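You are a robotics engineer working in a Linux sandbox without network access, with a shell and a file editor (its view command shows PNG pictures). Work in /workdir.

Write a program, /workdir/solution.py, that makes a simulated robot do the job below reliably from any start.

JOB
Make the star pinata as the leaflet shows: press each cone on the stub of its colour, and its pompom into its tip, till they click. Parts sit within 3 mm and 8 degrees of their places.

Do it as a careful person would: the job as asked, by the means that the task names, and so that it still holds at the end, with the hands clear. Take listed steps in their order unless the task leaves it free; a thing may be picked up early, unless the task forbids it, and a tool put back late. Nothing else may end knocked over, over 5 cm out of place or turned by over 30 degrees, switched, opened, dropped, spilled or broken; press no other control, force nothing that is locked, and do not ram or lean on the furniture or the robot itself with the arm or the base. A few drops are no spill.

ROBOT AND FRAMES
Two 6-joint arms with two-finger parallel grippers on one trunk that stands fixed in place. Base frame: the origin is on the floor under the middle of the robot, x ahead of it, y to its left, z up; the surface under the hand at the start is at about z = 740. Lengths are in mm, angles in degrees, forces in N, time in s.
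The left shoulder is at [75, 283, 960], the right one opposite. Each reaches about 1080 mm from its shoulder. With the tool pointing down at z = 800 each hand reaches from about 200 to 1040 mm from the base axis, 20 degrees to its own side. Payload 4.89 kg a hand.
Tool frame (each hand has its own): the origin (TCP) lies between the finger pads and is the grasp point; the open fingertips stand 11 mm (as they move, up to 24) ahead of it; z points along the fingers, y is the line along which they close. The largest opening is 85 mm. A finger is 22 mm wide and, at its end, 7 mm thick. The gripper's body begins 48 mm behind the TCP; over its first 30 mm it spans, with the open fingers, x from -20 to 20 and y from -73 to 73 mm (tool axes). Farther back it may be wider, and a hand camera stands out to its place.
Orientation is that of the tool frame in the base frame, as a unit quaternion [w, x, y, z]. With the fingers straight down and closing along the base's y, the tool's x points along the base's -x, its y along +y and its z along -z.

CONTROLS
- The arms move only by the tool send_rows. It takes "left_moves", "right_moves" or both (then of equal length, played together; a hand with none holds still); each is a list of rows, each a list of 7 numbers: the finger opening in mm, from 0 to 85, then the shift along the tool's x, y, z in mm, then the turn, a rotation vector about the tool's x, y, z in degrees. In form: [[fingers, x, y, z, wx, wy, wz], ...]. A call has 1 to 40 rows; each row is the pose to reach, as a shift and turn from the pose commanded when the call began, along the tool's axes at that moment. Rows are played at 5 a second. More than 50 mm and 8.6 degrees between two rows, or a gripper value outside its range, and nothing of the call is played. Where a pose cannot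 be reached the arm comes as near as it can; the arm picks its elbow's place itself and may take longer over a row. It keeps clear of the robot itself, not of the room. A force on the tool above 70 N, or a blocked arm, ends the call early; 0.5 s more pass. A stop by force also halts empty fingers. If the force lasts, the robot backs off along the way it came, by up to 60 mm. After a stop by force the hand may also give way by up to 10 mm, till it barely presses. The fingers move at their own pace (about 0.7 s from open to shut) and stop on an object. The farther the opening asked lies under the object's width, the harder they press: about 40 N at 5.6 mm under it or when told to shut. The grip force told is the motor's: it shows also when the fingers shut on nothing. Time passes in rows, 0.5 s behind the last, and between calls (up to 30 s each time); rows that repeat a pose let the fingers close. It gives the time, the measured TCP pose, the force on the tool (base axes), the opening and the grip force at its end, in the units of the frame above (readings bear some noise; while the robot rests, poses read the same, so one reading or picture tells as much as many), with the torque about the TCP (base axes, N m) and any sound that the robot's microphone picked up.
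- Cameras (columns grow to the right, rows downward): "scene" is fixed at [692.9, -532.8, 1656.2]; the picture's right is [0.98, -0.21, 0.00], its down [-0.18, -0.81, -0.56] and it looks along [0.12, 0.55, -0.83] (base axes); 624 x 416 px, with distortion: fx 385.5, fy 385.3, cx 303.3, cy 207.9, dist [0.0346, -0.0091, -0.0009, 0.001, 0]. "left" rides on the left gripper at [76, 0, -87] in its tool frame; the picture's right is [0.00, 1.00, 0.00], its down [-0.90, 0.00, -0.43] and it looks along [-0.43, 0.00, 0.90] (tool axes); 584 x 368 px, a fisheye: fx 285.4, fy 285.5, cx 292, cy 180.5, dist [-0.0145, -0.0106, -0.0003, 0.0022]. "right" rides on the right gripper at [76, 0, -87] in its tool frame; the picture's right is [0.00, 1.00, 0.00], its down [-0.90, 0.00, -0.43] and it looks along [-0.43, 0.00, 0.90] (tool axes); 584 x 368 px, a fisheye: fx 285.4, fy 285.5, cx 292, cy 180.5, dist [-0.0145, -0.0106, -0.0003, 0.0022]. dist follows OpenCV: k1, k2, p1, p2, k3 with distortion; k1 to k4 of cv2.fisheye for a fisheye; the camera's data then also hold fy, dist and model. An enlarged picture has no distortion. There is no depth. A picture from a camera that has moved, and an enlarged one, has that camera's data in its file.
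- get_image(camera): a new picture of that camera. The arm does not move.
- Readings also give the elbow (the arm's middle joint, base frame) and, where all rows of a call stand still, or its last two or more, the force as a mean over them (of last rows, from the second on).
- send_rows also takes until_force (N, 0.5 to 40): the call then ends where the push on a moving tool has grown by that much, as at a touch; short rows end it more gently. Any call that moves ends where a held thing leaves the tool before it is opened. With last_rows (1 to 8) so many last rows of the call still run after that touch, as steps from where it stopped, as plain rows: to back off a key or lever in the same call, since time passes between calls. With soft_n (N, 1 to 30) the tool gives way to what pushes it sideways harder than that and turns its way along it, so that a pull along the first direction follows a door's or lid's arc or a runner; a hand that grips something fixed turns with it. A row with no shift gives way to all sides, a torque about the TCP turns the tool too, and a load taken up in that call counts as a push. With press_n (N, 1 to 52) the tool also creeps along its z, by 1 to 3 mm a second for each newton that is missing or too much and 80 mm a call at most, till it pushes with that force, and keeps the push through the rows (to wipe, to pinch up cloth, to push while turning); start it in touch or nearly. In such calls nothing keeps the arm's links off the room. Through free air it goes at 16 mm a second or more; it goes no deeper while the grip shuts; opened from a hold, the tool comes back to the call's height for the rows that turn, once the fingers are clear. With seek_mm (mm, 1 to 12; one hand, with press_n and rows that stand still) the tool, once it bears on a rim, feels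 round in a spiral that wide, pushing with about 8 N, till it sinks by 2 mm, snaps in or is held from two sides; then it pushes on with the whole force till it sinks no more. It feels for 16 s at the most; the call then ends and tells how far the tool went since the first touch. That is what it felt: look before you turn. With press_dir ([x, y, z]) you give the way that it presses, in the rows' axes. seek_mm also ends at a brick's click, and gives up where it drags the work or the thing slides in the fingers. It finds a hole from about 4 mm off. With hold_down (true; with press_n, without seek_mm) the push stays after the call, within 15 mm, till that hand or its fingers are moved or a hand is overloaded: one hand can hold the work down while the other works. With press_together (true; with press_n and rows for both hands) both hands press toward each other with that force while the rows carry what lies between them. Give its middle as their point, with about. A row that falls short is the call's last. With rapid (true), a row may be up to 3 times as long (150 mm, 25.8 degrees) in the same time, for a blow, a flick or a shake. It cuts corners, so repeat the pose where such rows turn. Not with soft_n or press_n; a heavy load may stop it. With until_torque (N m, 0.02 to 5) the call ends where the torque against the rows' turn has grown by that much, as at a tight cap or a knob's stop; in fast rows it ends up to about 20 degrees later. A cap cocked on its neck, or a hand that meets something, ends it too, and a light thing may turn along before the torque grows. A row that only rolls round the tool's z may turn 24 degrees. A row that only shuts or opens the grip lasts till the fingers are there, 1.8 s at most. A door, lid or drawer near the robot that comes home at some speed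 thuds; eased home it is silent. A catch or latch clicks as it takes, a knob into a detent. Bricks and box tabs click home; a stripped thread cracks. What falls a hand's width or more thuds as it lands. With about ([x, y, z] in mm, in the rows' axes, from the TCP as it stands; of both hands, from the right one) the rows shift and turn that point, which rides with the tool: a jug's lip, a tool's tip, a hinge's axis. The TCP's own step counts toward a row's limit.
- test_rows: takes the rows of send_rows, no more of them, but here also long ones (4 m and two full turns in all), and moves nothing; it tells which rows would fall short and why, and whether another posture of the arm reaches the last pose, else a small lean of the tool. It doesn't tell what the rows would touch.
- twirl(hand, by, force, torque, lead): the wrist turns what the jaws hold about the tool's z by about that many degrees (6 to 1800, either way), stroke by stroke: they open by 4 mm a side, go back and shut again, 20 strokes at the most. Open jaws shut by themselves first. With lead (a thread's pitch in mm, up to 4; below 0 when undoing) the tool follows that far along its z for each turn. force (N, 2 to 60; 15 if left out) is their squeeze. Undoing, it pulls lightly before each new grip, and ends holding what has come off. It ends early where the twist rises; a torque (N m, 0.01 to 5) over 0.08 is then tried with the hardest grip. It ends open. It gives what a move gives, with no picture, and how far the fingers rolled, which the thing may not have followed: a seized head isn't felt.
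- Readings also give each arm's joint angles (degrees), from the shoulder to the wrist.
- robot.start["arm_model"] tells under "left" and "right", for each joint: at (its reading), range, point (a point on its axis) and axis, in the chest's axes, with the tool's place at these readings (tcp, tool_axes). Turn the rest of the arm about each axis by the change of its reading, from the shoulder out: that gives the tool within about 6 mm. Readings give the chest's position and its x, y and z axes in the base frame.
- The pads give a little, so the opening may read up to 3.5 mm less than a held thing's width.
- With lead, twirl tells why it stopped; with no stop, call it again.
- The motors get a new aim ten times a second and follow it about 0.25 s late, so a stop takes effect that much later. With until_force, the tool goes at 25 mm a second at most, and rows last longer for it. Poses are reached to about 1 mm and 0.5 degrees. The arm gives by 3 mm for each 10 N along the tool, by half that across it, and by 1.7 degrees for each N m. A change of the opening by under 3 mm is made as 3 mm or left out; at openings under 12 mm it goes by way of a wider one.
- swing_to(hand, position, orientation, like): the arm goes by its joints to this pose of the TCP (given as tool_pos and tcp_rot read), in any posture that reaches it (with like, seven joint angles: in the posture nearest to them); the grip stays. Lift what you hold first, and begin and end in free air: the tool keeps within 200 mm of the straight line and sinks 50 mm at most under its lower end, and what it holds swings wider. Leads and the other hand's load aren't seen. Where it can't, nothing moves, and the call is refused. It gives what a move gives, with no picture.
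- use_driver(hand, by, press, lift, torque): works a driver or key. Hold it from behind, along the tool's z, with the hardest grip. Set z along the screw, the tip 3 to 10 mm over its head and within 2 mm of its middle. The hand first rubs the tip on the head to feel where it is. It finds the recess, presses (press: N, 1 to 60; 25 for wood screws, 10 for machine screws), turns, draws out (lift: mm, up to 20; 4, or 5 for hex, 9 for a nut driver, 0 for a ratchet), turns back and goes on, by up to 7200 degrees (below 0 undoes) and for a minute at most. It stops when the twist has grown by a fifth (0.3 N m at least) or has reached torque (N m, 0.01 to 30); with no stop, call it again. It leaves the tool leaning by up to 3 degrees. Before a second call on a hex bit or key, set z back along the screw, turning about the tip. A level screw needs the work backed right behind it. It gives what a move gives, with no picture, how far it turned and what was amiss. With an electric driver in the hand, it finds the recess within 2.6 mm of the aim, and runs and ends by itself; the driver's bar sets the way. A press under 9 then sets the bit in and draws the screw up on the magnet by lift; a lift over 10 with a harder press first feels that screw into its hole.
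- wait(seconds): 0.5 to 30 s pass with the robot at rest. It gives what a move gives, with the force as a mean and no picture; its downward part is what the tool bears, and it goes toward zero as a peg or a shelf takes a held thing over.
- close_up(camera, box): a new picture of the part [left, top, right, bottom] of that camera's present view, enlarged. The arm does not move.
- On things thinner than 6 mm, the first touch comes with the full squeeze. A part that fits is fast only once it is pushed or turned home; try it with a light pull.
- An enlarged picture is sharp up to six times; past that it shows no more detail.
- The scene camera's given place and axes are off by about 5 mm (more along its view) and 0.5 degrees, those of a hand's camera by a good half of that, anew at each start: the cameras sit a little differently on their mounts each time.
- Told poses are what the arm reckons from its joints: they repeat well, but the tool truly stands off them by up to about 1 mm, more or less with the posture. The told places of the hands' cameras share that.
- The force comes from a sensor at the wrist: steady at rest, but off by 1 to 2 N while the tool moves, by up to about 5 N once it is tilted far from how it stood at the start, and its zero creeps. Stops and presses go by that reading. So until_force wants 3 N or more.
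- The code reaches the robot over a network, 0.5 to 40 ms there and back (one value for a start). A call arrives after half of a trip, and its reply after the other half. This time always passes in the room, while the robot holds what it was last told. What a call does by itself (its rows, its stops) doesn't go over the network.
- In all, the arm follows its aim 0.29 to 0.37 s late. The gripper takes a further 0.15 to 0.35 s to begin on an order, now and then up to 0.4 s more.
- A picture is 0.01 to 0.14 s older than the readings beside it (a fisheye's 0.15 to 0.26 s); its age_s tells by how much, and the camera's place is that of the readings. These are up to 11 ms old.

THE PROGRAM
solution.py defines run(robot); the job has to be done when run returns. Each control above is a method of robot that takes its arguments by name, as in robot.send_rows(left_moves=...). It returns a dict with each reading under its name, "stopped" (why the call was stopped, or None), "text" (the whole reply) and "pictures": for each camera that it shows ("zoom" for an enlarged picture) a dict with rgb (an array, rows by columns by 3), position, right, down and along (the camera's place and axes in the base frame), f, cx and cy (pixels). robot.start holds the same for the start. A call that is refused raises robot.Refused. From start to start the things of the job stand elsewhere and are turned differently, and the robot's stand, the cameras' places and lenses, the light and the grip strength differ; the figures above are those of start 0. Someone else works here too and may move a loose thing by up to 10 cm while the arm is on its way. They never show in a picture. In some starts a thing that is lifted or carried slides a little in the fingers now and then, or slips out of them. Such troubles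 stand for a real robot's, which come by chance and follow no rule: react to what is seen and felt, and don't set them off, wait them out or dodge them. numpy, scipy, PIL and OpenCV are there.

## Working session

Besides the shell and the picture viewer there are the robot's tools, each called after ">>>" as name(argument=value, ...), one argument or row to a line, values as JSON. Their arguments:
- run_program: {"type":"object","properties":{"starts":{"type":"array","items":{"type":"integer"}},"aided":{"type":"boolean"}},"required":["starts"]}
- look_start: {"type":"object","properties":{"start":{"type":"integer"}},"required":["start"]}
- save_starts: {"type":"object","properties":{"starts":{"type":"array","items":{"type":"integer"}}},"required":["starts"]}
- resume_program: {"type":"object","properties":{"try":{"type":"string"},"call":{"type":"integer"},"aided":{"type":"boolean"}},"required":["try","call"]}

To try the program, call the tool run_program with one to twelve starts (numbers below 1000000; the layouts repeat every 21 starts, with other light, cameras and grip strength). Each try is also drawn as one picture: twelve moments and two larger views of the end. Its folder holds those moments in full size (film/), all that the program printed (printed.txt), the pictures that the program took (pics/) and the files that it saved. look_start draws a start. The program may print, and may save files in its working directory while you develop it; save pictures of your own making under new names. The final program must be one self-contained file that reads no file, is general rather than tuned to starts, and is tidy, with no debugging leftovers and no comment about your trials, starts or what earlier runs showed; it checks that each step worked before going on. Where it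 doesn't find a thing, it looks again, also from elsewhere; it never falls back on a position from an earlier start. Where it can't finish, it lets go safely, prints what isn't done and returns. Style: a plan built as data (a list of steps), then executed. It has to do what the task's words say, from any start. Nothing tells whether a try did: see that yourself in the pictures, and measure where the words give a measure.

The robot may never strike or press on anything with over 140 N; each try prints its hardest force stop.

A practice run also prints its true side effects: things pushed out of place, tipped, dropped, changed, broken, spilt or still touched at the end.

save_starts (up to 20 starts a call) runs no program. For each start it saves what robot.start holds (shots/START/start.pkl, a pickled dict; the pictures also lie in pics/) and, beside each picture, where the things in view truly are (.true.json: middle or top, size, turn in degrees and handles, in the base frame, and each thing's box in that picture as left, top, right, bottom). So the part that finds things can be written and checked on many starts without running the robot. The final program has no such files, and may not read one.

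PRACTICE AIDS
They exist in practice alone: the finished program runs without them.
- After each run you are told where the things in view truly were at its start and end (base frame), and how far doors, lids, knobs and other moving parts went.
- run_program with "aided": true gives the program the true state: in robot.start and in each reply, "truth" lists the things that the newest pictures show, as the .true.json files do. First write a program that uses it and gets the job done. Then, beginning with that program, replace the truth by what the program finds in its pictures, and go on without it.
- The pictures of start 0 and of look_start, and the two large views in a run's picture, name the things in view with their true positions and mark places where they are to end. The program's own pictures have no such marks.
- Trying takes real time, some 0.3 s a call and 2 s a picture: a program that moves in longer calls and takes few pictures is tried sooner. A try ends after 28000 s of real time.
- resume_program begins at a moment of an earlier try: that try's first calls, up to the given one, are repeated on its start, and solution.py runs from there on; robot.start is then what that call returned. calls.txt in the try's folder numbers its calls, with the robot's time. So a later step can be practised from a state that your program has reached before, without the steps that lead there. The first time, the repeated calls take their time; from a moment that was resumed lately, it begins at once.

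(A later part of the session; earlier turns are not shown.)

```bash
cd /workdir && cat src/20_space.py
```

```text
# ------------------------------------------------------------------ free space

class Solids:
    """Obstacles as tapered rods, balls and boxes, standing on the table."""

    def __init__(self, floor=TABLE):
        self.floor = floor
        self.rods, self.balls, self.boxes = [], [], []

    def add_profile(self, pose, profile):
        for (s0, r0), (s1, r1) in zip(profile, profile[1:]):
            self.rods.append(np.r_[pose.p + s0 * pose.z, pose.z, s1 - s0, r0, r1])

    def add_part(self, kind, pose):
        if kind == "cone":
            self.add_profile(pose, CONE)
        else:
            self.balls.append(np.r_[pose.p, BALL])
            self.add_profile(pose, [(-PEG_END, PEG_RADIUS), (0.0, PEG_RADIUS)])

    def add_pot(self, pose, fitted):
        self.balls.append(np.r_[pose.p, POT_RADIUS])
        self.add_profile(pose, [(-POT_HEIGHT, POT_RADIUS), (8 - POT_HEIGHT, POT_RADIUS), (-50.0, 22.0)])
        for colour in COLOURS:
            stub = pose.times(stub_pose(colour))
            self.add_profile(stub, FLANGE)
            if ("cone", colour) not in fitted:
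                self.add_profile(stub, PLUG)
        for kind, colour in fitted:
            self.add_part(kind, pose.times(stub_pose(colour, SEAT[kind])))

    def distance(self, points):
        """Distance of each point from the nearest solid (negative inside)."""
        least = points[:, 2] - self.floor
        square = (points ** 2).sum(1)[:, None]
        if self.rods:
            rod = np.array(self.rods)
            base, axis, length, r0, r1 = rod[:, :3], rod[:, 3:6], rod[:, 6], rod[:, 7], rod[:, 8]
            s = points @ axis.T - (base * axis).sum(1)
            off = np.sqrt(np.maximum(square - 2 * points @ base.T + (base ** 2).sum(1) - s * s, 0))
            slope = (r1 - r0) / length
            side = (off - r0 - slope * np.clip(s, 0, length)) / np.hypot(1, slope)
            end = np.maximum(-s, s - length)
            gap = np.where((side > 0) & (end > 0), np.hypot(side, end), np.maximum(side, end))
            least = np.minimum(least, gap.min(1))
        if self.balls:
            ball = np.array(self.balls)
            far = np.sqrt(np.maximum(square - 2 * points @ ball[:, :3].T + (ball[:, :3] ** 2).sum(1), 0))
            least = np.minimum(least, (far - ball[:, 3]).min(1))
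        for pose, half in self.boxes:
            q = np.abs((points - pose.p) @ pose.R) - half
            least = np.minimum(least, np.linalg.norm(np.maximum(q, 0), axis=1) + np.minimum(q.max(1), 0))
        return least

    def clearance(self, balls):
        """The least gap between the solids and balls given as rows (x, y, z, radius)."""
        group = np.arange(len(balls)) // 12  # only groups whose first ball is near enough are measured in full
        lead = balls[::12]
        near = self.distance(lead[:, :3])
        offset = balls[:, :3] - lead[group, :3]
        close = balls[near[group] - np.sqrt((offset * offset).sum(1)) - balls[:, 3] <= (near - lead[:, 3]).min() + 1e-6]
        return float((self.distance(close[:, :3]) - close[:, 3]).min())


def fingertip(gap):
    """How far the fingertips stand ahead of the tool's origin."""
    return float(np.interp(gap, [0, 25, 40, 50, 65, 85], [24.6, 24.5, 23.2, 21.6, 18.3, 11.5]))


def finger_boxes(gap):
    """The fingers' boxes in the tool frame, as (low corner, high corner, point spacing)."""
    tip, g = fingertip(gap), gap / 2
    one = [((-11, g, tip - 38), (11, g + 7, tip), 3.7),
           ((-9, g + 7, tip - 38), (9, g + 13.5, tip - 6), 8),
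           ((-19, g - 1, tip - 58), (19, g + 14, tip - 38), 11),
           ((-14, g + 14, tip - 62), (14, g + 34, tip - 42), 11),
           ((-19, g + 10, -92), (19, 67 + gap / 14, tip - 62), 16)]
    return one + [((lo[0], -hi[1], lo[2]), (hi[0], -lo[1], hi[2]), step) for lo, hi, step in one]


BODY_BOXES = [((-20, -42, -102), (20, 42, -47), 14),
              ((-55, -19, -121), (-30, 19, -82), 14),
              ((64, -21, -116), (99, 21, -81), 14),
              ((36, -10, -126), (70, 10, -104), 20)]
EYE = np.array([76.0, 0.0, -99.0])  # the way from the pads to the hand's camera
_hand_balls = {}


def hand_balls(gap):
    """The hand's surface in the tool frame; all but the pads keep a few mm more room."""
    gap = round(gap)
    if gap not in _hand_balls:
        rows = [[0, 0, -back, 41] for back in range(140, 240, 20)]
        rows += [[*point, 4] for point in revolve([(-102, 37.5), (-118, 37.5)], 16)]
        for lo, hi, step in finger_boxes(gap) + BODY_BOXES:
            ticks = [np.linspace(a, b, math.ceil((b - a) / step) + 1) for a, b in zip(lo, hi)]
            grid = np.array(list(itertools.product(*ticks)))
            skin = grid[(np.isclose(grid, lo) | np.isclose(grid, hi)).any(1)]
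            rows += [[*point, 0 if step < 10 else step / 4] for point in skin]
        _hand_balls[gap] = np.array(rows, float)
    return _hand_balls[gap]


# The hand in a few large balls, as the other arm has to reckon with it.
HAND_BULK = np.array([[0, y, z, r] for y, z, r in [(0, 0, 26), (-35, 0, 26), (35, 0, 26), (-45, -40, 36), (45, -40, 36),
                                                   (-45, -80, 36), (45, -80, 36), (0, -60, 36), (0, -110, 56),
                                                   (0, -160, 44), (0, -200, 44)]] + [[80, 0, -98, 32]], float)


def placed(balls, pose):
    return np.c_[pose.apply(balls[:, :3]), balls[:, 3]]


def part_balls(kind):
    """A part's shape as balls in its own frame."""
    if kind == "cone":
        return np.c_[revolve([(s, cone_radius(s)) for s in np.linspace(0, CONE[-1][0], 9)], 12), np.zeros(108)]
    return np.array([[0, 0, 0, BALL]] + [[0, 0, -s, PEG_RADIUS] for s in (15, 19, 22, 25)], float)


# ------------------------------------------------------------------ arms

def eased(count):
    """Shares of a way, at most 1 / count apart, that begin and end slowly."""
    pace = np.ones(count) if count < 3 else np.r_[0.3, 0.7, np.ones(count - 2), 0.7, 0.3]
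    return np.cumsum(pace) / pace.sum()


class Arm:
    """Closed-form kinematics of one arm, measured from the model that the robot gives."""

    LIMITS = np.array([[-120, 120], [-70, 104], [15, 156], [-55, 262], [22, 158], [-168, 168]], float)
    # Balls along the links: shares of the corners that links() lists, and radii.
    SPACING = np.array([np.roll([1 - t, t] + [0] * 7, first) for first, count in ((0, 7), (2, 8), (4, 4), (6, 4), (8, 1))
                        for t in np.linspace(0, 1, count)])
    RADII = np.array([68.0] * 7 + [49.0] * 16 + [56.0])

    def __init__(self, start, side):
        model = start["arm_model"][side]
        chest = np.array(start["chest position"], float)
        point = np.array(model["point"], float) + chest
        axis = np.array(model["axis"], float)
        self.side = 1.0 if side == "left" else -1.0
        self.base = point[0]
        self.upper = norm(cross(point[3] - point[1], axis[1]))
        self.fore = norm(cross(point[4] - point[3], axis[1]))
        self.upper_offset = (point[1] - point[0]) @ axis[1]
        self.elbow_offset = (point[3] - point[0]) @ axis[1]
        self.offset = (point[5] - point[0]) @ axis[1]
        self.wrist = abs((point[6] - point[5]) @ axis[5])
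        self.tool = abs((np.array(model["tcp"]) + chest - point[5]) @ np.array(model["tool_axes"][2]))

    def plane(self, p, z):
        """The last wrist joint, the arm plane's azimuth and normal, and the middle wrist axis."""
        last = p - self.tool * z
        d = last - self.base
        azimuth = azimuth_of(d) - math.degrees(math.asin(self.offset / max(math.hypot(d[0], d[1]), 200.0)))
        across = heading(azimuth + 90)
        return last, azimuth, across, unit(cross(z, across))

    def roll(self, pose):
        link = self.plane(pose.p, pose.z)[3]
        return math.degrees(math.atan2(link @ pose.R[:, 1], -link @ pose.R[:, 0]))

    def rolled(self, p, z, roll):
        """The tool pose at p along z with the last joint at the given angle."""
        return Pose(p, frame(z, spin(z * roll) @ -self.plane(p, z)[3]))

    def joints(self, pose):
        """The joint angles at a tool pose, or None if the arm is too short or too long for it."""
        last, azimuth, across, link = self.plane(pose.p, pose.z)
        ahead, middle = heading(azimuth), last - self.wrist * link - self.base
        x, h = middle @ ahead, middle[2]
        c = (x * x + h * h - self.upper ** 2 - self.fore ** 2) / (2 * self.upper * self.fore)
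        if abs(c) > 1 or norm((last - self.base)[:2]) < 220:
            return None
        bend = math.acos(c)
        lift = math.atan2(x, h) - math.atan2(self.fore * math.sin(bend), self.upper + self.fore * c)
        pitch = (math.degrees(lift + bend + math.atan2(link[2], link @ ahead)) + 76) % 360 - 76
        roll = math.atan2(link @ pose.R[:, 1], -link @ pose.R[:, 0])
        return np.array([azimuth, math.degrees(lift), math.degrees(bend), pitch, angle(pose.z, across), math.degrees(roll)])

    def reaches(self, pose, slack=0.0):
        joints = self.joints(pose)
        return joints is not None and bool((np.abs(joints - np.clip(joints, *self.LIMITS.T)) <= slack).all())

    def strain(self, pose):
        """How near the joints are to their limits: 0 when well inside, 1 for each that is at one."""
        joints = self.joints(pose)
        return float(np.clip(1 - np.abs(joints[:, None] - self.LIMITS).min(1) / 12, 0, 1).sum())

    def links(self, pose, margin=0.0):
        """The upper arm, the forearm and the wrist as balls."""
        last, azimuth, across, link = self.plane(pose.p, pose.z)
        joints, middle = self.joints(pose), last - self.wrist * link
        shoulder = self.base + self.upper_offset * across
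        upper = self.upper * heading(azimuth, 30 if joints is None else 90 - joints[1])
        first = middle + (self.elbow_offset - self.offset) * across
        corners = np.array([shoulder + upper / 3, shoulder + upper, self.base + self.elbow_offset * across + upper, first,
                            first + 20 * self.side * across, middle, middle - 20 * link, last, last - 52 * pose.z])
        return np.c_[self.SPACING @ corners, self.RADII + margin]

    def path(self, a, b, step=30.0, turn=7.0):
        """Poses from a to b: the tool goes straight and its last joint turns evenly."""
        tilt, roll_a, roll_b = swing(a.z, b.z), self.roll(a), self.roll(b)

        def at(t):
            return self.rolled(a.p + t * (b.p - a.p), spin(tilt * t) @ a.z, roll_a + t * (roll_b - roll_a))

        probe = [at(t) for t in np.linspace(0, 1, 7)]
        fastest = 6 * max(norm(spin_of(u.R.T @ v.R)) for u, v in zip(probe, probe[1:]))
        count = max(1, math.ceil(max(norm(b.p - a.p) / step, fastest / turn)))
        return at, count


class Hand:
    """One hand: its readings, its moves and its camera."""

    def __init__(self, rig, side):
        self.rig, self.side = rig, side
        self.arm = Arm(rig.robot.start, side)
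        self.opening = min(85.0, self.gap)
        self.lens = rig.robot.start["pictures"][side]
        self.mount = self.pose.inverse().times(camera_pose(self.lens))
        self.mount_error = np.zeros(6)
        self.load = None  # the held part and its pose in the tool frame
        self.way_back = []  # the poses that the hand last came by, latest first

    def reading(self, name):
        return self.rig.state[f"{self.side}_{name}"]

    @property
    def pose(self):
        w, x, y, z = self.reading("tcp_rot")
        return Pose(np.array(self.reading("tool_pos"), float), Rotation.from_quat([x, y, z, w]).as_matrix())

    @property
    def gap(self):
        return float(self.reading("finger_gap"))

    @property
    def force(self):
        return np.array(self.reading("force"), float)

    def balls(self, pose, gap, load=None):
        """Hand, arm and load as balls with the tool at a pose within reach."""
        rows = [placed(hand_balls(gap), pose), self.arm.links(pose)]
        if load:
            (kind, _), held = load
            rows.append(placed(part_balls(kind), pose.times(held)))
        return np.vstack(rows)

    def bulk(self, pose):
        """Hand and arm as the other arm has to reckon with them."""
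        return list(placed(HAND_BULK, pose)) + list(self.arm.links(pose, 17.0))

    def keeps_off(self, pose, others, room=8.0):
        """Whether this arm, with its tool at a pose, leaves room for the other arm at those poses."""
        solids, other = Solids(-math.inf), self.rig.other(self)
        solids.balls = self.bulk(pose)
        return all(solids.clearance(other.balls(each, other.gap)) > room for each in others)

    def play(self, poses, **options):
        """Sends the poses as rows; tells whether all were played."""
        for first in range(0, len(poses), 40):
            back = self.pose.inverse()
            steps = [back.times(pose) for pose in poses[first:first + 40]]
            rows = [[float(v) for v in (self.opening, *step.p, *spin_of(step.R))] for step in steps]
            if self.rig.call("send_rows", **{self.side + "_moves": rows}, **options)["stopped"]:
                return False
        return True

    def move(self, *goals, step=42.0, turn=7.5, settle=1, **options):
        """Goes straight from pose to pose, easing in and out; tells whether nothing stopped it."""
        poses = []
        for start, goal in zip((self.pose,) + goals, goals):
            at, count = self.arm.path(start, goal, step, turn)
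            poses += map(at, eased(count) if step > 8 else np.arange(1, count + 1) / count)
        while poses:
            # A call's rows stay well under half a turn from its start.
            turned = [norm(spin_of(self.pose.R.T @ pose.R)) > 150 for pose in poses[:38]] + [True]
            batch, poses = poses[:turned.index(True)], poses[turned.index(True):]
            if not self.play(batch + batch[-1:] * settle, **options):
                return False
            if norm(self.pose.p - batch[-1].p) > 25:
                raise Trouble(f"the {self.side} arm fell short")
        return True

    @property
    def grips(self):
        """Whether something keeps the fingers from the opening asked."""
        return self.gap - self.opening > 1.5

    def set_gap(self, opening):
        self.opening = max(0.0, float(opening))
        self.play([self.pose] * 2)

    def firm_up(self):
        """Tightens a grip that is slack; tells whether the fingers hold something."""
        if self.gap - self.opening < 2.2:
            self.set_gap(self.opening - 3)
        return self.grips

    def aim(self, target, direction, distance, x_hint, above=6.0):
        """The tool pose whose camera sees the target from that direction, clear of the fingers."""
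        sight = frame(-unit(direction), x_hint)
        ray = self.mount.R @ np.array([0, -math.sin(math.radians(above)), math.cos(math.radians(above))])
        R = sight @ frame(ray, np.array([1.0, 0, 0])).T
        return Pose(target + distance * unit(direction) - R @ self.mount.p, R)

    def look(self, target=None, half=None):
        """An enlarged picture of the ball about the target, or of the whole middle of the view."""
        height, width = self.lens["rgb"].shape[:2]
        if target is None:
            u, v, size = self.lens["cx"], height / 2, height / 2
        else:
            ray = self.pose.times(self.mount).inverse().apply(target)
            u, v = self.lens["f"] * math.radians(angle(ray, UP)) * unit(ray[:2]) + [self.lens["cx"], self.lens["cy"]]
            size = np.clip(self.lens["f"] * half / norm(ray), 30, height / 2)
        u, v = np.clip(u, size, width - size), np.clip(v, size, height - size)
        box = [int(u - size), int(v - size), int(u + size), int(v + size)]
        picture = self.rig.call("close_up", camera=self.side, box=box)["pictures"]["zoom"]
        view = View(picture, self.side, self.mount_error)
        for hand in self.rig.hands.values():
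            view.hide(hand.pose, finger_boxes(hand.gap) + BODY_BOXES[:1 if hand is self else 4])
        return view


class Rig:
    """The robot, its latest readings and what its microphone has picked up."""

    def __init__(self, robot):
        self.robot, self.state, self.clicks = robot, dict(robot.start), 0
        self.hands = {side: Hand(self, side) for side in ("left", "right")}

    def call(self, name, **arguments):
        try:
            reply = getattr(self.robot, name)(**arguments)
        except self.robot.Refused as refusal:
            raise Trouble(f"{name} was refused: {refusal}") from refusal
        self.state.update(reply)
        heard = " ".join(line for line in reply["text"].splitlines() if line.startswith("heard"))
        self.clicks += "snap" in heard or "click" in heard
        return reply

    def nudge(self, shifts):
        """Shifts the aims of the hands together."""
        shares = np.linspace(0, 1, math.ceil(max(map(norm, shifts.values())) / 4 + 1e-6) + 1)[1:]
        moves = {hand.side + "_moves": [[hand.opening, *map(float, share * shift @ hand.pose.R), 0, 0, 0]
                                        for share in (*shares, 1)] for hand, shift in shifts.items()}
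        self.call("send_rows", **moves)

    def other(self, hand):
        return self.hands["right" if hand.side == "left" else "left"]
```

```bash
cd /workdir && cat src/50_plan.py
```

```text
# ------------------------------------------------------------------ planning

class World:
    """What is known of the things on the table. A part is named (kind, colour)."""

    def __init__(self):
        self.pot, self.fitted, self.loose = None, [], {}
        self.boards, self.leaflet, self.table = {}, None, None
        self.failed = []  # tool poses of grasps that were blocked or came up empty

    def seat(self, part):
        """The pose of a part that is home."""
        return self.pot.times(stub_pose(part[1], SEAT[part[0]]))

    def joint(self, part):
        """Where a part first meets what takes it."""
        seat = self.seat(part)
        return seat.p + seat.z * (OVERLAP["cone"] if part[0] == "cone" else -BALL_FLAT)

    def ground(self, point):
        """The level of what lies under a point."""
        return max([TABLE] + [pose.p[2] for kind, pose in self.boards.items()
                              if np.abs(pose.inverse().apply(point)[:2]).max() < BOARDS[kind][0] / 2])

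    def inland(self, point):
        """How far a point lies inside the table's edge."""
        return cv2.pointPolygonTest(self.table, (float(point[0]), float(point[1])), True)

    def solids(self, skip=(), hands=(), floor=TABLE):
        solids = Solids(floor)
        if self.pot and "pot" not in skip:
            solids.add_pot(self.pot, [part for part in self.fitted if part not in skip])
        for part, pose in self.loose.items():
            if part not in skip:
                solids.add_part(part[0], pose)
        for kind, pose in self.boards.items():
            side, thickness = BOARDS[kind]
            solids.boxes.append((pose.backed(thickness / 2), np.array([side, side, thickness]) / 2))
        if self.leaflet:
            solids.boxes.append(self.leaflet)
        for hand in hands:
            solids.balls += hand.bulk(hand.pose)
        return solids

    def covers(self):
        """Convex bodies that stand in the way of a look for loose parts."""
        bodies = [piece.points * 1.06 for piece in pot_pieces(self.fitted)]
        bodies += [sphere(100) * (POT_RADIUS + 5), revolve([(-POT_HEIGHT, POT_RADIUS + 2), (-50.0, 25.0)])]
        bodies = [self.pot.apply(points) for points in bodies]
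        if self.leaflet:
            pose, half = self.leaflet
            bodies.append(pose.apply(list(itertools.product(*zip(-half, half)))))
        return bodies


def within_reach(arm, pose):
    """The pose, drawn towards the arm's base as far as it takes to reach it."""
    inward = unit((arm.base - pose.p) * [1, 1, 0])
    return next((pose.shifted(inward * by) for by in range(0, 301, 20) if arm.reaches(pose.shifted(inward * by))), None)


def rest_pose(hand):
    return Pose(np.array([500.0, 400.0 * hand.arm.side, 1100.0]), frame(-UP, heading(180)))


def room_at(hand, solids, poses, gap, least=0.0, slack=0.0):
    """The least clearance of hand and arm at the poses, or the first one under least; -inf out of reach."""
    room = math.inf
    for pose in poses:
        room = min(room, solids.clearance(hand.balls(pose, gap)) if hand.arm.reaches(pose, slack) else -math.inf)
        if room < least:
            break
    return room


def find_route(hand, goal, opening, solids, margin):
    """Poses to pass on a clear way to the goal, the goal included; None if there is none."""
    start, gaps = hand.pose, {round(hand.gap), round(opening)}

    def room(pose, gap):
        return solids.clearance(hand.balls(pose, gap, hand.load)) if hand.arm.reaches(pose, 4.0) else -math.inf

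    ends, known = {gap: [(pose.p, room(pose, gap)) for pose in (start, goal)] for gap in gaps}, {}

    def needed(pose, gap):
        """Near its ends a way may be as tight as they are."""
        return min(margin, *(max(min(tight - 1.5, 0.6 * tight), -30) + 0.12 * norm(pose.p - p) for p, tight in ends[gap]))

    def clear(a, b):
        if (id(a), id(b)) not in known:
            at, count = hand.arm.path(a, b, 20.0, 8.0)
            poses = map(at, np.linspace(0, 1, count + 1)[1:])
            known[id(a), id(b)] = all(room(pose, gap) > needed(pose, gap) for pose in poses for gap in gaps)
        return known[id(a), id(b)]

    def raised(pose, height):
        return pose if pose.p[2] > height - 20 else within_reach(hand.arm, Pose(np.r_[pose.p[:2], height], pose.R))

    def rows(route):
        return sum(5 + hand.arm.path(a, b, 42.0, 7.5)[1] for a, b in zip([start] + route, route))

    def way_out(pose):
        ways = [-pose.z, UP] + [heading(azimuth, 25) for azimuth in range(0, 360, 45)]
        return pose.shifted(70 * max(ways, key=lambda way: sum(min(room(pose.shifted(by * way), gap), by) / by
                                                               for by in (10, 30, 70) for gap in gaps)))

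    if clear(start, goal):
        return [goal]
    routes, rest = [], rest_pose(hand)
    leave, arrive = way_out(start), way_out(goal)
    for height in (900, 960, 1020, 1080, 1140):
        up, down = raised(start, height), raised(goal, height)
        routes += [[up], [down], [up, down], [leave, down], [up, arrive], [up, rest, down],
                   [leave, raised(leave, height), down], [leave, raised(leave, height), raised(arrive, height), arrive],
                   hand.way_back + [down], hand.way_back + [raised(arrive, height), arrive]]
    routes = [[pose for pose, before in zip(route, [start] + route) if pose is not before and pose is not goal] + [goal]
              for route in routes + [[leave], [arrive], [leave, arrive], hand.way_back + [arrive]] if all(route)]
    if hand.load:  # what is carried stays over the table
        routes = [route for route in routes if min(pose.p[0] for pose in route) > min(start.p[0], goal.p[0]) - 50]
    return next((route for route in sorted(routes, key=rows) if all(map(clear, [start] + route, route))), None)


def viewpoints(hand, target, wishes, solids, rolls=(0, 45, -45, 90, -90, 135, -135)):
    """Tool poses, best first, for a look at the target; wishes are (cost, direction, distance)."""
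    now, toward = hand.pose, unit((hand.arm.base - target) * [1, 1, 0]) - 0.5 * UP
    options = []
    for cost, direction, distance in wishes:
        hindrance = max(0.0, 16 - solids.distance(target + np.outer(np.arange(40, distance, 10), direction)).min()) / 8
        for roll in rolls:
            pose = hand.aim(target, direction, distance, spin(direction * roll) @ toward)
            if hand.arm.reaches(pose):
                effort = abs(hand.arm.roll(pose) - hand.arm.roll(now)) + angle(pose.z, now.z) + norm(pose.p - now.p) / 6
                options.append((cost + hindrance + effort / 250, pose))
    ranked = (pose for _, pose in sorted(options, key=lambda option: option[0]))
    return (pose for pose in ranked if room_at(hand, solids, [pose], hand.gap) > 20)


def load_pose(tool, pose):
    """A part's pose in the tool frame, with its free roll set so that its x faces the hand."""
    held = tool.inverse().times(pose)
    return Pose(held.p, frame(held.z, -UP - [0.01, 0, 0]))


def pinched_width(kind, load):
    """The width at which the pads meet a part that has this pose in the tool frame."""
    if kind == "pompom":
        return 2 * BALL
    pad = np.array(list(itertools.product(np.linspace(-11, 11, 23), [load.p[1]], fingertip(40) - np.arange(38))))
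    x, y, s = load.inverse().apply(pad).T
    return 2 * math.sqrt(max(0.0, (np.interp(s, *zip(*CONE), left=0.0, right=0.0) ** 2 - x * x - y * y).max()))


def usual_sight(part, hand):
    """The direction from which the other hand best sees this one set a part on."""
    azimuth, rise = (225, 25) if part[1] == TOP else (SERVING + 90, 38)
    return heading(hand.arm.side * azimuth, rise)


def lack_of_depth(first, second):
    """The cost of two lines of sight that are too alike to tell a place in depth."""
    return max(0, abs(angle(first, second) - 90) - 35) / 25


def setting_pose(world, part, load, hand, width, least, near=None):
    """(cost, tool pose with the load at its seat) that leaves the least room and lets both cameras see; or None.

    With near, an earlier choice, small corrections stay small.
    """
    kind, seat, joint = part[0], world.seat(part), world.joint(part)
    if pinched_width(kind, load) > 2 * cone_radius(15 + 1.5 * least):
        return None  # fingers on a cone's collar slide under the push; on its taper they wedge
    solids, usual = world.solids(), usual_sight(part, hand)
    sight = joint + seat.z * (80 if kind == "cone" else 20) + np.outer(np.arange(8, 140, 4.0), usual)
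    options, best = [], None
    turns = np.arange(-180, 180, 10) + (azimuth_of(seat.R.T @ near.times(load).R[:, 0]) if near else 0)
    for turn in turns:
        tool = Pose(seat.p, seat.R @ spin([0, 0, turn])).times(load.inverse())
        if tool.z[2] < -0.05 and hand.arm.reaches(tool, 3.0 - least):
            joints, own = hand.arm.joints(tool), tool.times(hand.mount).p - joint
            cost = angle(tool.z, -UP) / 120 + abs(joints[5]) / 400 + abs(joints[4] - 90) / 150 + hand.arm.strain(tool) / 2
            cost += lack_of_depth(own, usual) + (kind == "pompom") * max(0, 55 - angle(own, seat.z)) / 25
            options.append((cost + (norm(spin_of(near.R.T @ tool.R)) / 25 if near else 0), tool))
    for cost, tool in sorted(options, key=lambda option: option[0]):
        if best and cost > best[0]:
            break
        outside = tool.shifted(seat.z * (OVERLAP[kind] + STANDOFF))
        room = room_at(hand, solids, [tool, outside, tool.backed(25), tool.backed(50)], width + RELEASE, least, 5.0)
        if room > least and solids.clearance(placed(hand_balls(width), tool)) > least - 0.5:
            skin = outside.apply(hand_balls(width)[::3, :3])
            cost += max(0, 6 - room) / 10 + max(0, 8 - np.linalg.norm(skin[:, None] - sight, axis=2).min()) / 6
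            best = (cost, tool) if not best or cost < best[0] else best
    return best


Grasp = namedtuple("Grasp", "cost tool opening width direct")


def grasp_options(kind, pose):
    """Ways to pinch a part across its axis: (cost, tool pose, opening, width at the pads, the way's name)."""
    axis, down = pose.z, frame(pose.z, -UP)[:, 0]
    upright = angle(axis, UP) < 25
    rolls = range(-180, 180, 15) if upright else (0, 10, -10, 20, -20, 32, -32, 45, -45)
    # A spot is (place on the axis, its way ahead of the tool's origin, its way off the pads' middle, cost).
    if kind == "cone":
        leans, easiest = ((28, 36, 45, 60), 36) if upright else ((50, 60, 68, 76, 85, 95, 105, 120), 76)
        spots = ((38, 12, 0, 0.0), (38, 17, 0, 0.3), (52, 17, 0, 0.7), (52, 20, 0, 1.2), (14, 14, 0, 0.2))
        twists, margins = (180,) if upright else (0, 180), ((7.0, 0.0), (4.0, 0.5))
    else:
        leans, easiest = ((0, 14, 28), 28) if upright else ((40, 53, 66, 80, 95, 110), 66)
        spots = ((0, 15.5, 0, 0.0), (0, 18.5, 0, 0.3), (0, 20, 0, 0.8), (0, 19, 4.5, 1.4), (0, 19, -4.5, 1.4), (0, 22, 0, 2.8))
        twists = (180, 0) if upright else (180, 168, -168, 155, -155, 135, -135, 110, -110, 90, -90, 60, -60, 25, -25, 0)
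        margins = ((5.0, 0.0), (3.0, 0.5))
    for lean, roll in itertools.product(leans, rolls):
        side, c, s = spin(axis * roll) @ down, math.cos(math.radians(lean)), math.sin(math.radians(lean))
        plain = frame(side * s - axis * c, axis * s + side * c)
        tilt = angle(plain[:, 2], -UP)
        for twist in twists if tilt < 60 else ():
            axes = plain @ spin([0, 0, twist])
            cost = abs(lean - easiest) / 60 + tilt / 100 + min(abs(wrap(twist - twists[0])) / 50, 0.6)
            cost += 0 if upright else abs(roll) / 50
            if kind == "cone":  # seen along its axis, a cone mirrors the table and loses its colour
                cost += max(0, 38 - angle(axes @ EYE, axis)) / 25
            for (place, ahead, off, spot_cost), (margin, tight_cost) in itertools.product(spots, margins):
                width = 2 * (cone_radius(place - 11) if kind == "cone" else BALL)
                tool = Pose(pose.p + axis * place - axes @ [off, 0, ahead], axes)
                yield cost + spot_cost + tight_cost, tool, width + 2 * margin, width, (lean, twist, place, ahead, off)


def choose_grasp(world, part, pose, hand, to_set=False, steady=False):
    """The best clear grasp; if the part is to be set on, a grasp is direct that allows it."""
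    solids, itself = world.solids(skip=[part], hands=[hand.rig.other(hand)]), Solids(-math.inf)
    itself.add_part(part[0], pose)
    now, turns, settings, options, best = hand.pose, {}, {}, [], None
    for cost, tool, *rest in grasp_options(part[0], pose):
        if id(tool.R) not in turns:
            turns[id(tool.R)] = angle(tool.z, now.z) + abs(hand.arm.roll(tool) - hand.arm.roll(now))
        cost += sum(1.5 for other in world.failed if norm(other.p - tool.p) < 12 and abs(other.R[:, 1] @ tool.R[:, 1]) > 0.9)
        options.append((cost + turns[id(tool.R)] / (60 if steady else 900), tool, *rest))
    for cost, tool, opening, width, way in sorted(options, key=lambda option: option[0]):
        if best and cost > best.cost:
            break
        fingers = placed(hand_balls(opening), tool)
        if solids.clearance(fingers[fingers[:, 3] == 0]) < 1.5 or itself.clearance(fingers) < 1.5:
            continue
        poses = [tool.backed(by) for by in (0, 12, 30, APPROACH)]
        room = min(room_at(hand, solids, poses, opening), room_at(hand, solids, [tool, tool.shifted(LIFT * UP)], width - 2),
                   itself.clearance(placed(hand_balls(width), tool)) + 4)
        if room < 1.5:
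            continue
        cost += 0.3 * max(0, 4 - room) + 0.1 * max(0, 7 - room_at(hand, solids, poses[:1], opening))
        cost += 0 if steady else hand.arm.strain(tool) / 2
        if to_set and way not in settings and (not best or cost < best.cost):
            settings[way] = setting_pose(world, part, load_pose(tool, pose), hand, width - 2, 3.0)
        cost += 0 if not to_set else settings[way][0] if settings.get(way) else 3.0
        if not best or cost < best.cost:
            best = Grasp(cost, tool, opening, width, bool(settings.get(way)))
    return best


def lifting_path(world, hand):
    """Tool poses that lift the hand's load; one that lies under or in its neighbour is first drawn out."""
    solids, tool = world.solids(floor=-math.inf), hand.pose

    def snags(way):
        shifts = [way * share for share in (0.3, 0.6, 1)] + [way + UP * by for by in (8, 16, 24)]
        return sum(max(0, -1 - solids.clearance(hand.balls(tool.shifted(shift), hand.gap, hand.load))) for shift in shifts)

    way = min([8 * UP] + [30 * heading(azimuth, 8) for azimuth in range(0, 360, 20)], key=lambda way: snags(way) + norm(way) / 4)
    return tool.shifted(way), tool.shifted(way + UP * (LIFT - way[2]))


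def landing_poses(world, hand, worker):
    """Tool poses, best first, that lay the held part on a free spot in the worker's easy reach."""
    (kind, _), load = hand.load
    around, solids = world.solids(floor=-math.inf), world.solids(hands=[hand.rig.other(hand)])
    spots = np.array(list(itertools.product(np.arange(640, 960, 20.0), np.arange(-600, 601, 20.0), [TABLE + 15])))
    free = around.distance(spots) - (60 if kind == "cone" else 28)
    far = np.linalg.norm((spots - worker.arm.base)[:, :2], axis=1)
    off = worker.arm.side * (spots[:, 1] - world.pot.p[1])
    inland = np.array([world.inland(spot) for spot in spots])
    costs = (np.maximum(0, 40 - free) / 20 + np.maximum(0, far - 780) / 50 + np.maximum(0, 230 - off) / 40
             + np.maximum(0, 120 - inland) / 30 + np.linalg.norm(spots - hand.pose.p, axis=1) / 500)
    rests = [(-11.0, 46.0), (90.0, 0.0)] if kind == "cone" else [(24.0, 0.0), (0.0, 0.0), (-20.0, 0.0), (60.0, 0.0)]
    turns, options = list(itertools.product(range(-180, 180, 30), range(-90, 91, 15))), []

    def lowered(pose, balls, gap):
        return pose.shifted(UP * (TABLE + gap - (pose.apply(balls[:, :3])[:, 2] - balls[:, 3]).min()))

    for index in [i for i in np.argsort(costs) if free[i] > 12 and inland[i] > 70][:6]:
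        home = azimuth_of(worker.arm.base - spots[index]) + (0 if kind == "cone" else 180)
        for (order, (rise, middle)), (azimuth, roll) in itertools.product(enumerate(rests), turns):
            axis = heading(home + azimuth, rise)
            pose = Pose(spots[index] - axis * middle, frame(axis, UP + 1e-2 * heading(home + azimuth + 180)) @ spin([0, 0, roll]))
            tool = lowered(pose, part_balls(kind), 1.0).times(load.inverse())
            if angle(tool.z, -UP) < 55:
                options.append((costs[index] + 0.6 * order + angle(tool.z, -UP) / 60 + max(0, abs(azimuth) - 60) / 90, tool))
        for azimuth in range(0, 360, 45):  # if nothing else will do, the fingers point straight down
            tool = Pose(spots[index], frame(-UP, heading(azimuth)))
            options.append((costs[index] + 9, lowered(tool, np.vstack([hand_balls(0), placed(part_balls(kind), load)]), 2.5)))
    ranked = (tool for _, tool in sorted(options, key=lambda option: option[0]))
    return (tool for tool in ranked
            if room_at(hand, solids, [tool, tool.backed(APPROACH), tool.shifted(LIFT * UP)], hand.gap + RELEASE) > 1.5)


def choose_station(world, kind, hands):
    """Where the pot serves best: in both hands' reach and away from the parts of this kind."""
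    pot = world.pot.p
    others, leaflet = world.solids(skip=["pot"], floor=-math.inf), Solids(-math.inf)
    leaflet.boxes = [world.leaflet] if world.leaflet else []
    waiting = [pose.p + pose.z * 40 * (kind == "cone") for part, pose in world.loose.items() if part[0] == kind]

    def room(points):
        return np.minimum(others.distance(points - UP * (POT_HEIGHT - 5)) - POT_RADIUS, others.distance(points) - 90)

    spots = np.array(list(itertools.product(np.arange(660, 860, 10.0), np.arange(-200, 201, 10.0), [pot[2]])))
    apart = np.linalg.norm((spots[:, None] - np.reshape(waiting, (-1, 3)))[..., :2], axis=2).min(1, initial=math.inf)
    costs = (np.maximum(0, 250 - apart) + 1.2 * np.abs(spots[:, 0] - 750) + 0.15 * np.linalg.norm(spots - pot, axis=1)
             + 2 * np.maximum(0, 35 - room(spots)) + 3 * np.maximum(0, 220 - leaflet.distance(spots + 60 * UP)))
    for spot in spots[np.argsort(costs)]:
        above = Pose(np.r_[spot[:2], pot[2] + 215], frame(-UP, heading(180)))
        way = room(np.linspace(pot, spot, 12))
        if (way[-1] > 10 and way.min() > min(6, way[0] - 1) and world.inland(spot) > POT_RADIUS + 25
                and all(hand.arm.reaches(above) for hand in hands)):
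            return spot
    return None


def pot_grip(world, azimuth):
    """(tool pose, width, way down) for a hold on the top stub or its cone; the camera faces the azimuth."""
    capped = ("cone", TOP) in world.fitted
    height, width, way = (SEAT["cone"] + 27, 2 * cone_radius(27), 70.0) if capped else (FLANGE[1][0] + 1.5, 2 * PLUG[0][1], 40.0)
    return Pose(world.pot.p + UP * (height + fingertip(width)), frame(-UP, heading(azimuth))), width, way


def pot_path(pot, place, turn, tool):
    """Tool poses that slide the held pot to a place and turn it by so many degrees."""
    count = max(2, math.ceil(max(norm(place - pot.p) / 18, abs(turn) / 7.5)))
    grip = pot.inverse().times(tool)
    return [slid(pot, np.r_[(place - pot.p)[:2], turn] * t).times(grip) for t in eased(count)]


def follows(arm, poses):
    """Whether the arm reaches all poses without its last joint passing its stop."""
    return all(map(arm.reaches, poses)) and np.abs(np.diff([arm.roll(pose) for pose in poses])).max(initial=0) < 60


def backing_pose(world, part, helper, worker):
    """The tool pose at which the shut fingers touch the end of the spike opposite the part's; or None."""
    colour = RING[(RING.index(part[1]) + 3) % 6]
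    length = max([PLUG[-1][0]] + [SEAT[kind] + OUTER_END[kind] for kind in SEAT if (kind, colour) in world.fitted])
    end, solids = world.pot.times(stub_pose(colour, length + fingertip(0))), world.solids(hands=[worker])
    poses = [helper.arm.rolled(end.p, -end.z, roll) for roll in range(-150, 151, 15)]
    poses.sort(key=lambda pose: abs(helper.arm.roll(pose) - helper.arm.roll(helper.pose)))
    return next((pose for pose in poses if helper.arm.reaches(pose.backed(-GIVE * max(PUSHES)))
                 and room_at(helper, solids, [pose.backed(by) for by in (12, CLEAR)], 0) > 9), None)


def watching_wishes(world, hand, used):
    """From where the other hand best sees this one's load at its joint: from the side, and not as it did before."""
    part = hand.load[0]
    axis, own, usual = world.seat(part).z, hand.pose.times(hand.mount).p - world.joint(part), usual_sight(part, hand)
    ways = [heading(azimuth_of(usual) + aside, rise) for aside in range(0, 360, 15) for rise in (14, 26, 38, 50, 62)]
    return [(angle(way, usual) / 60 + lack_of_depth(own, way) + 2 * sum(angle(way, other) < 20 for other in used)
             + 10 * max(0, hand.arm.side * way[1]) + (distance - 260) / 200, way, distance)  # each arm keeps to its side
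            for way in ways if abs(way @ axis) < 0.5 for distance in (260, 310)]


def finding_wishes(kind, pose, arm):
    """From where a loose part is best seen: from well above, and a cone from its side."""
    home, nearest = azimuth_of(arm.base - pose.p), 250 if kind == "cone" else 200
    ways = [(abs(aside) / 150 + abs(rise - 58) / 60, heading(home + aside, rise))
            for aside in range(-90, 91, 30) for rise in (58, 75)]
    return [(cost + farther / 150 + (kind == "cone") * abs(way @ pose.z), way, nearest + farther)
            for cost, way in ways for farther in (0, 70, 150)]
```

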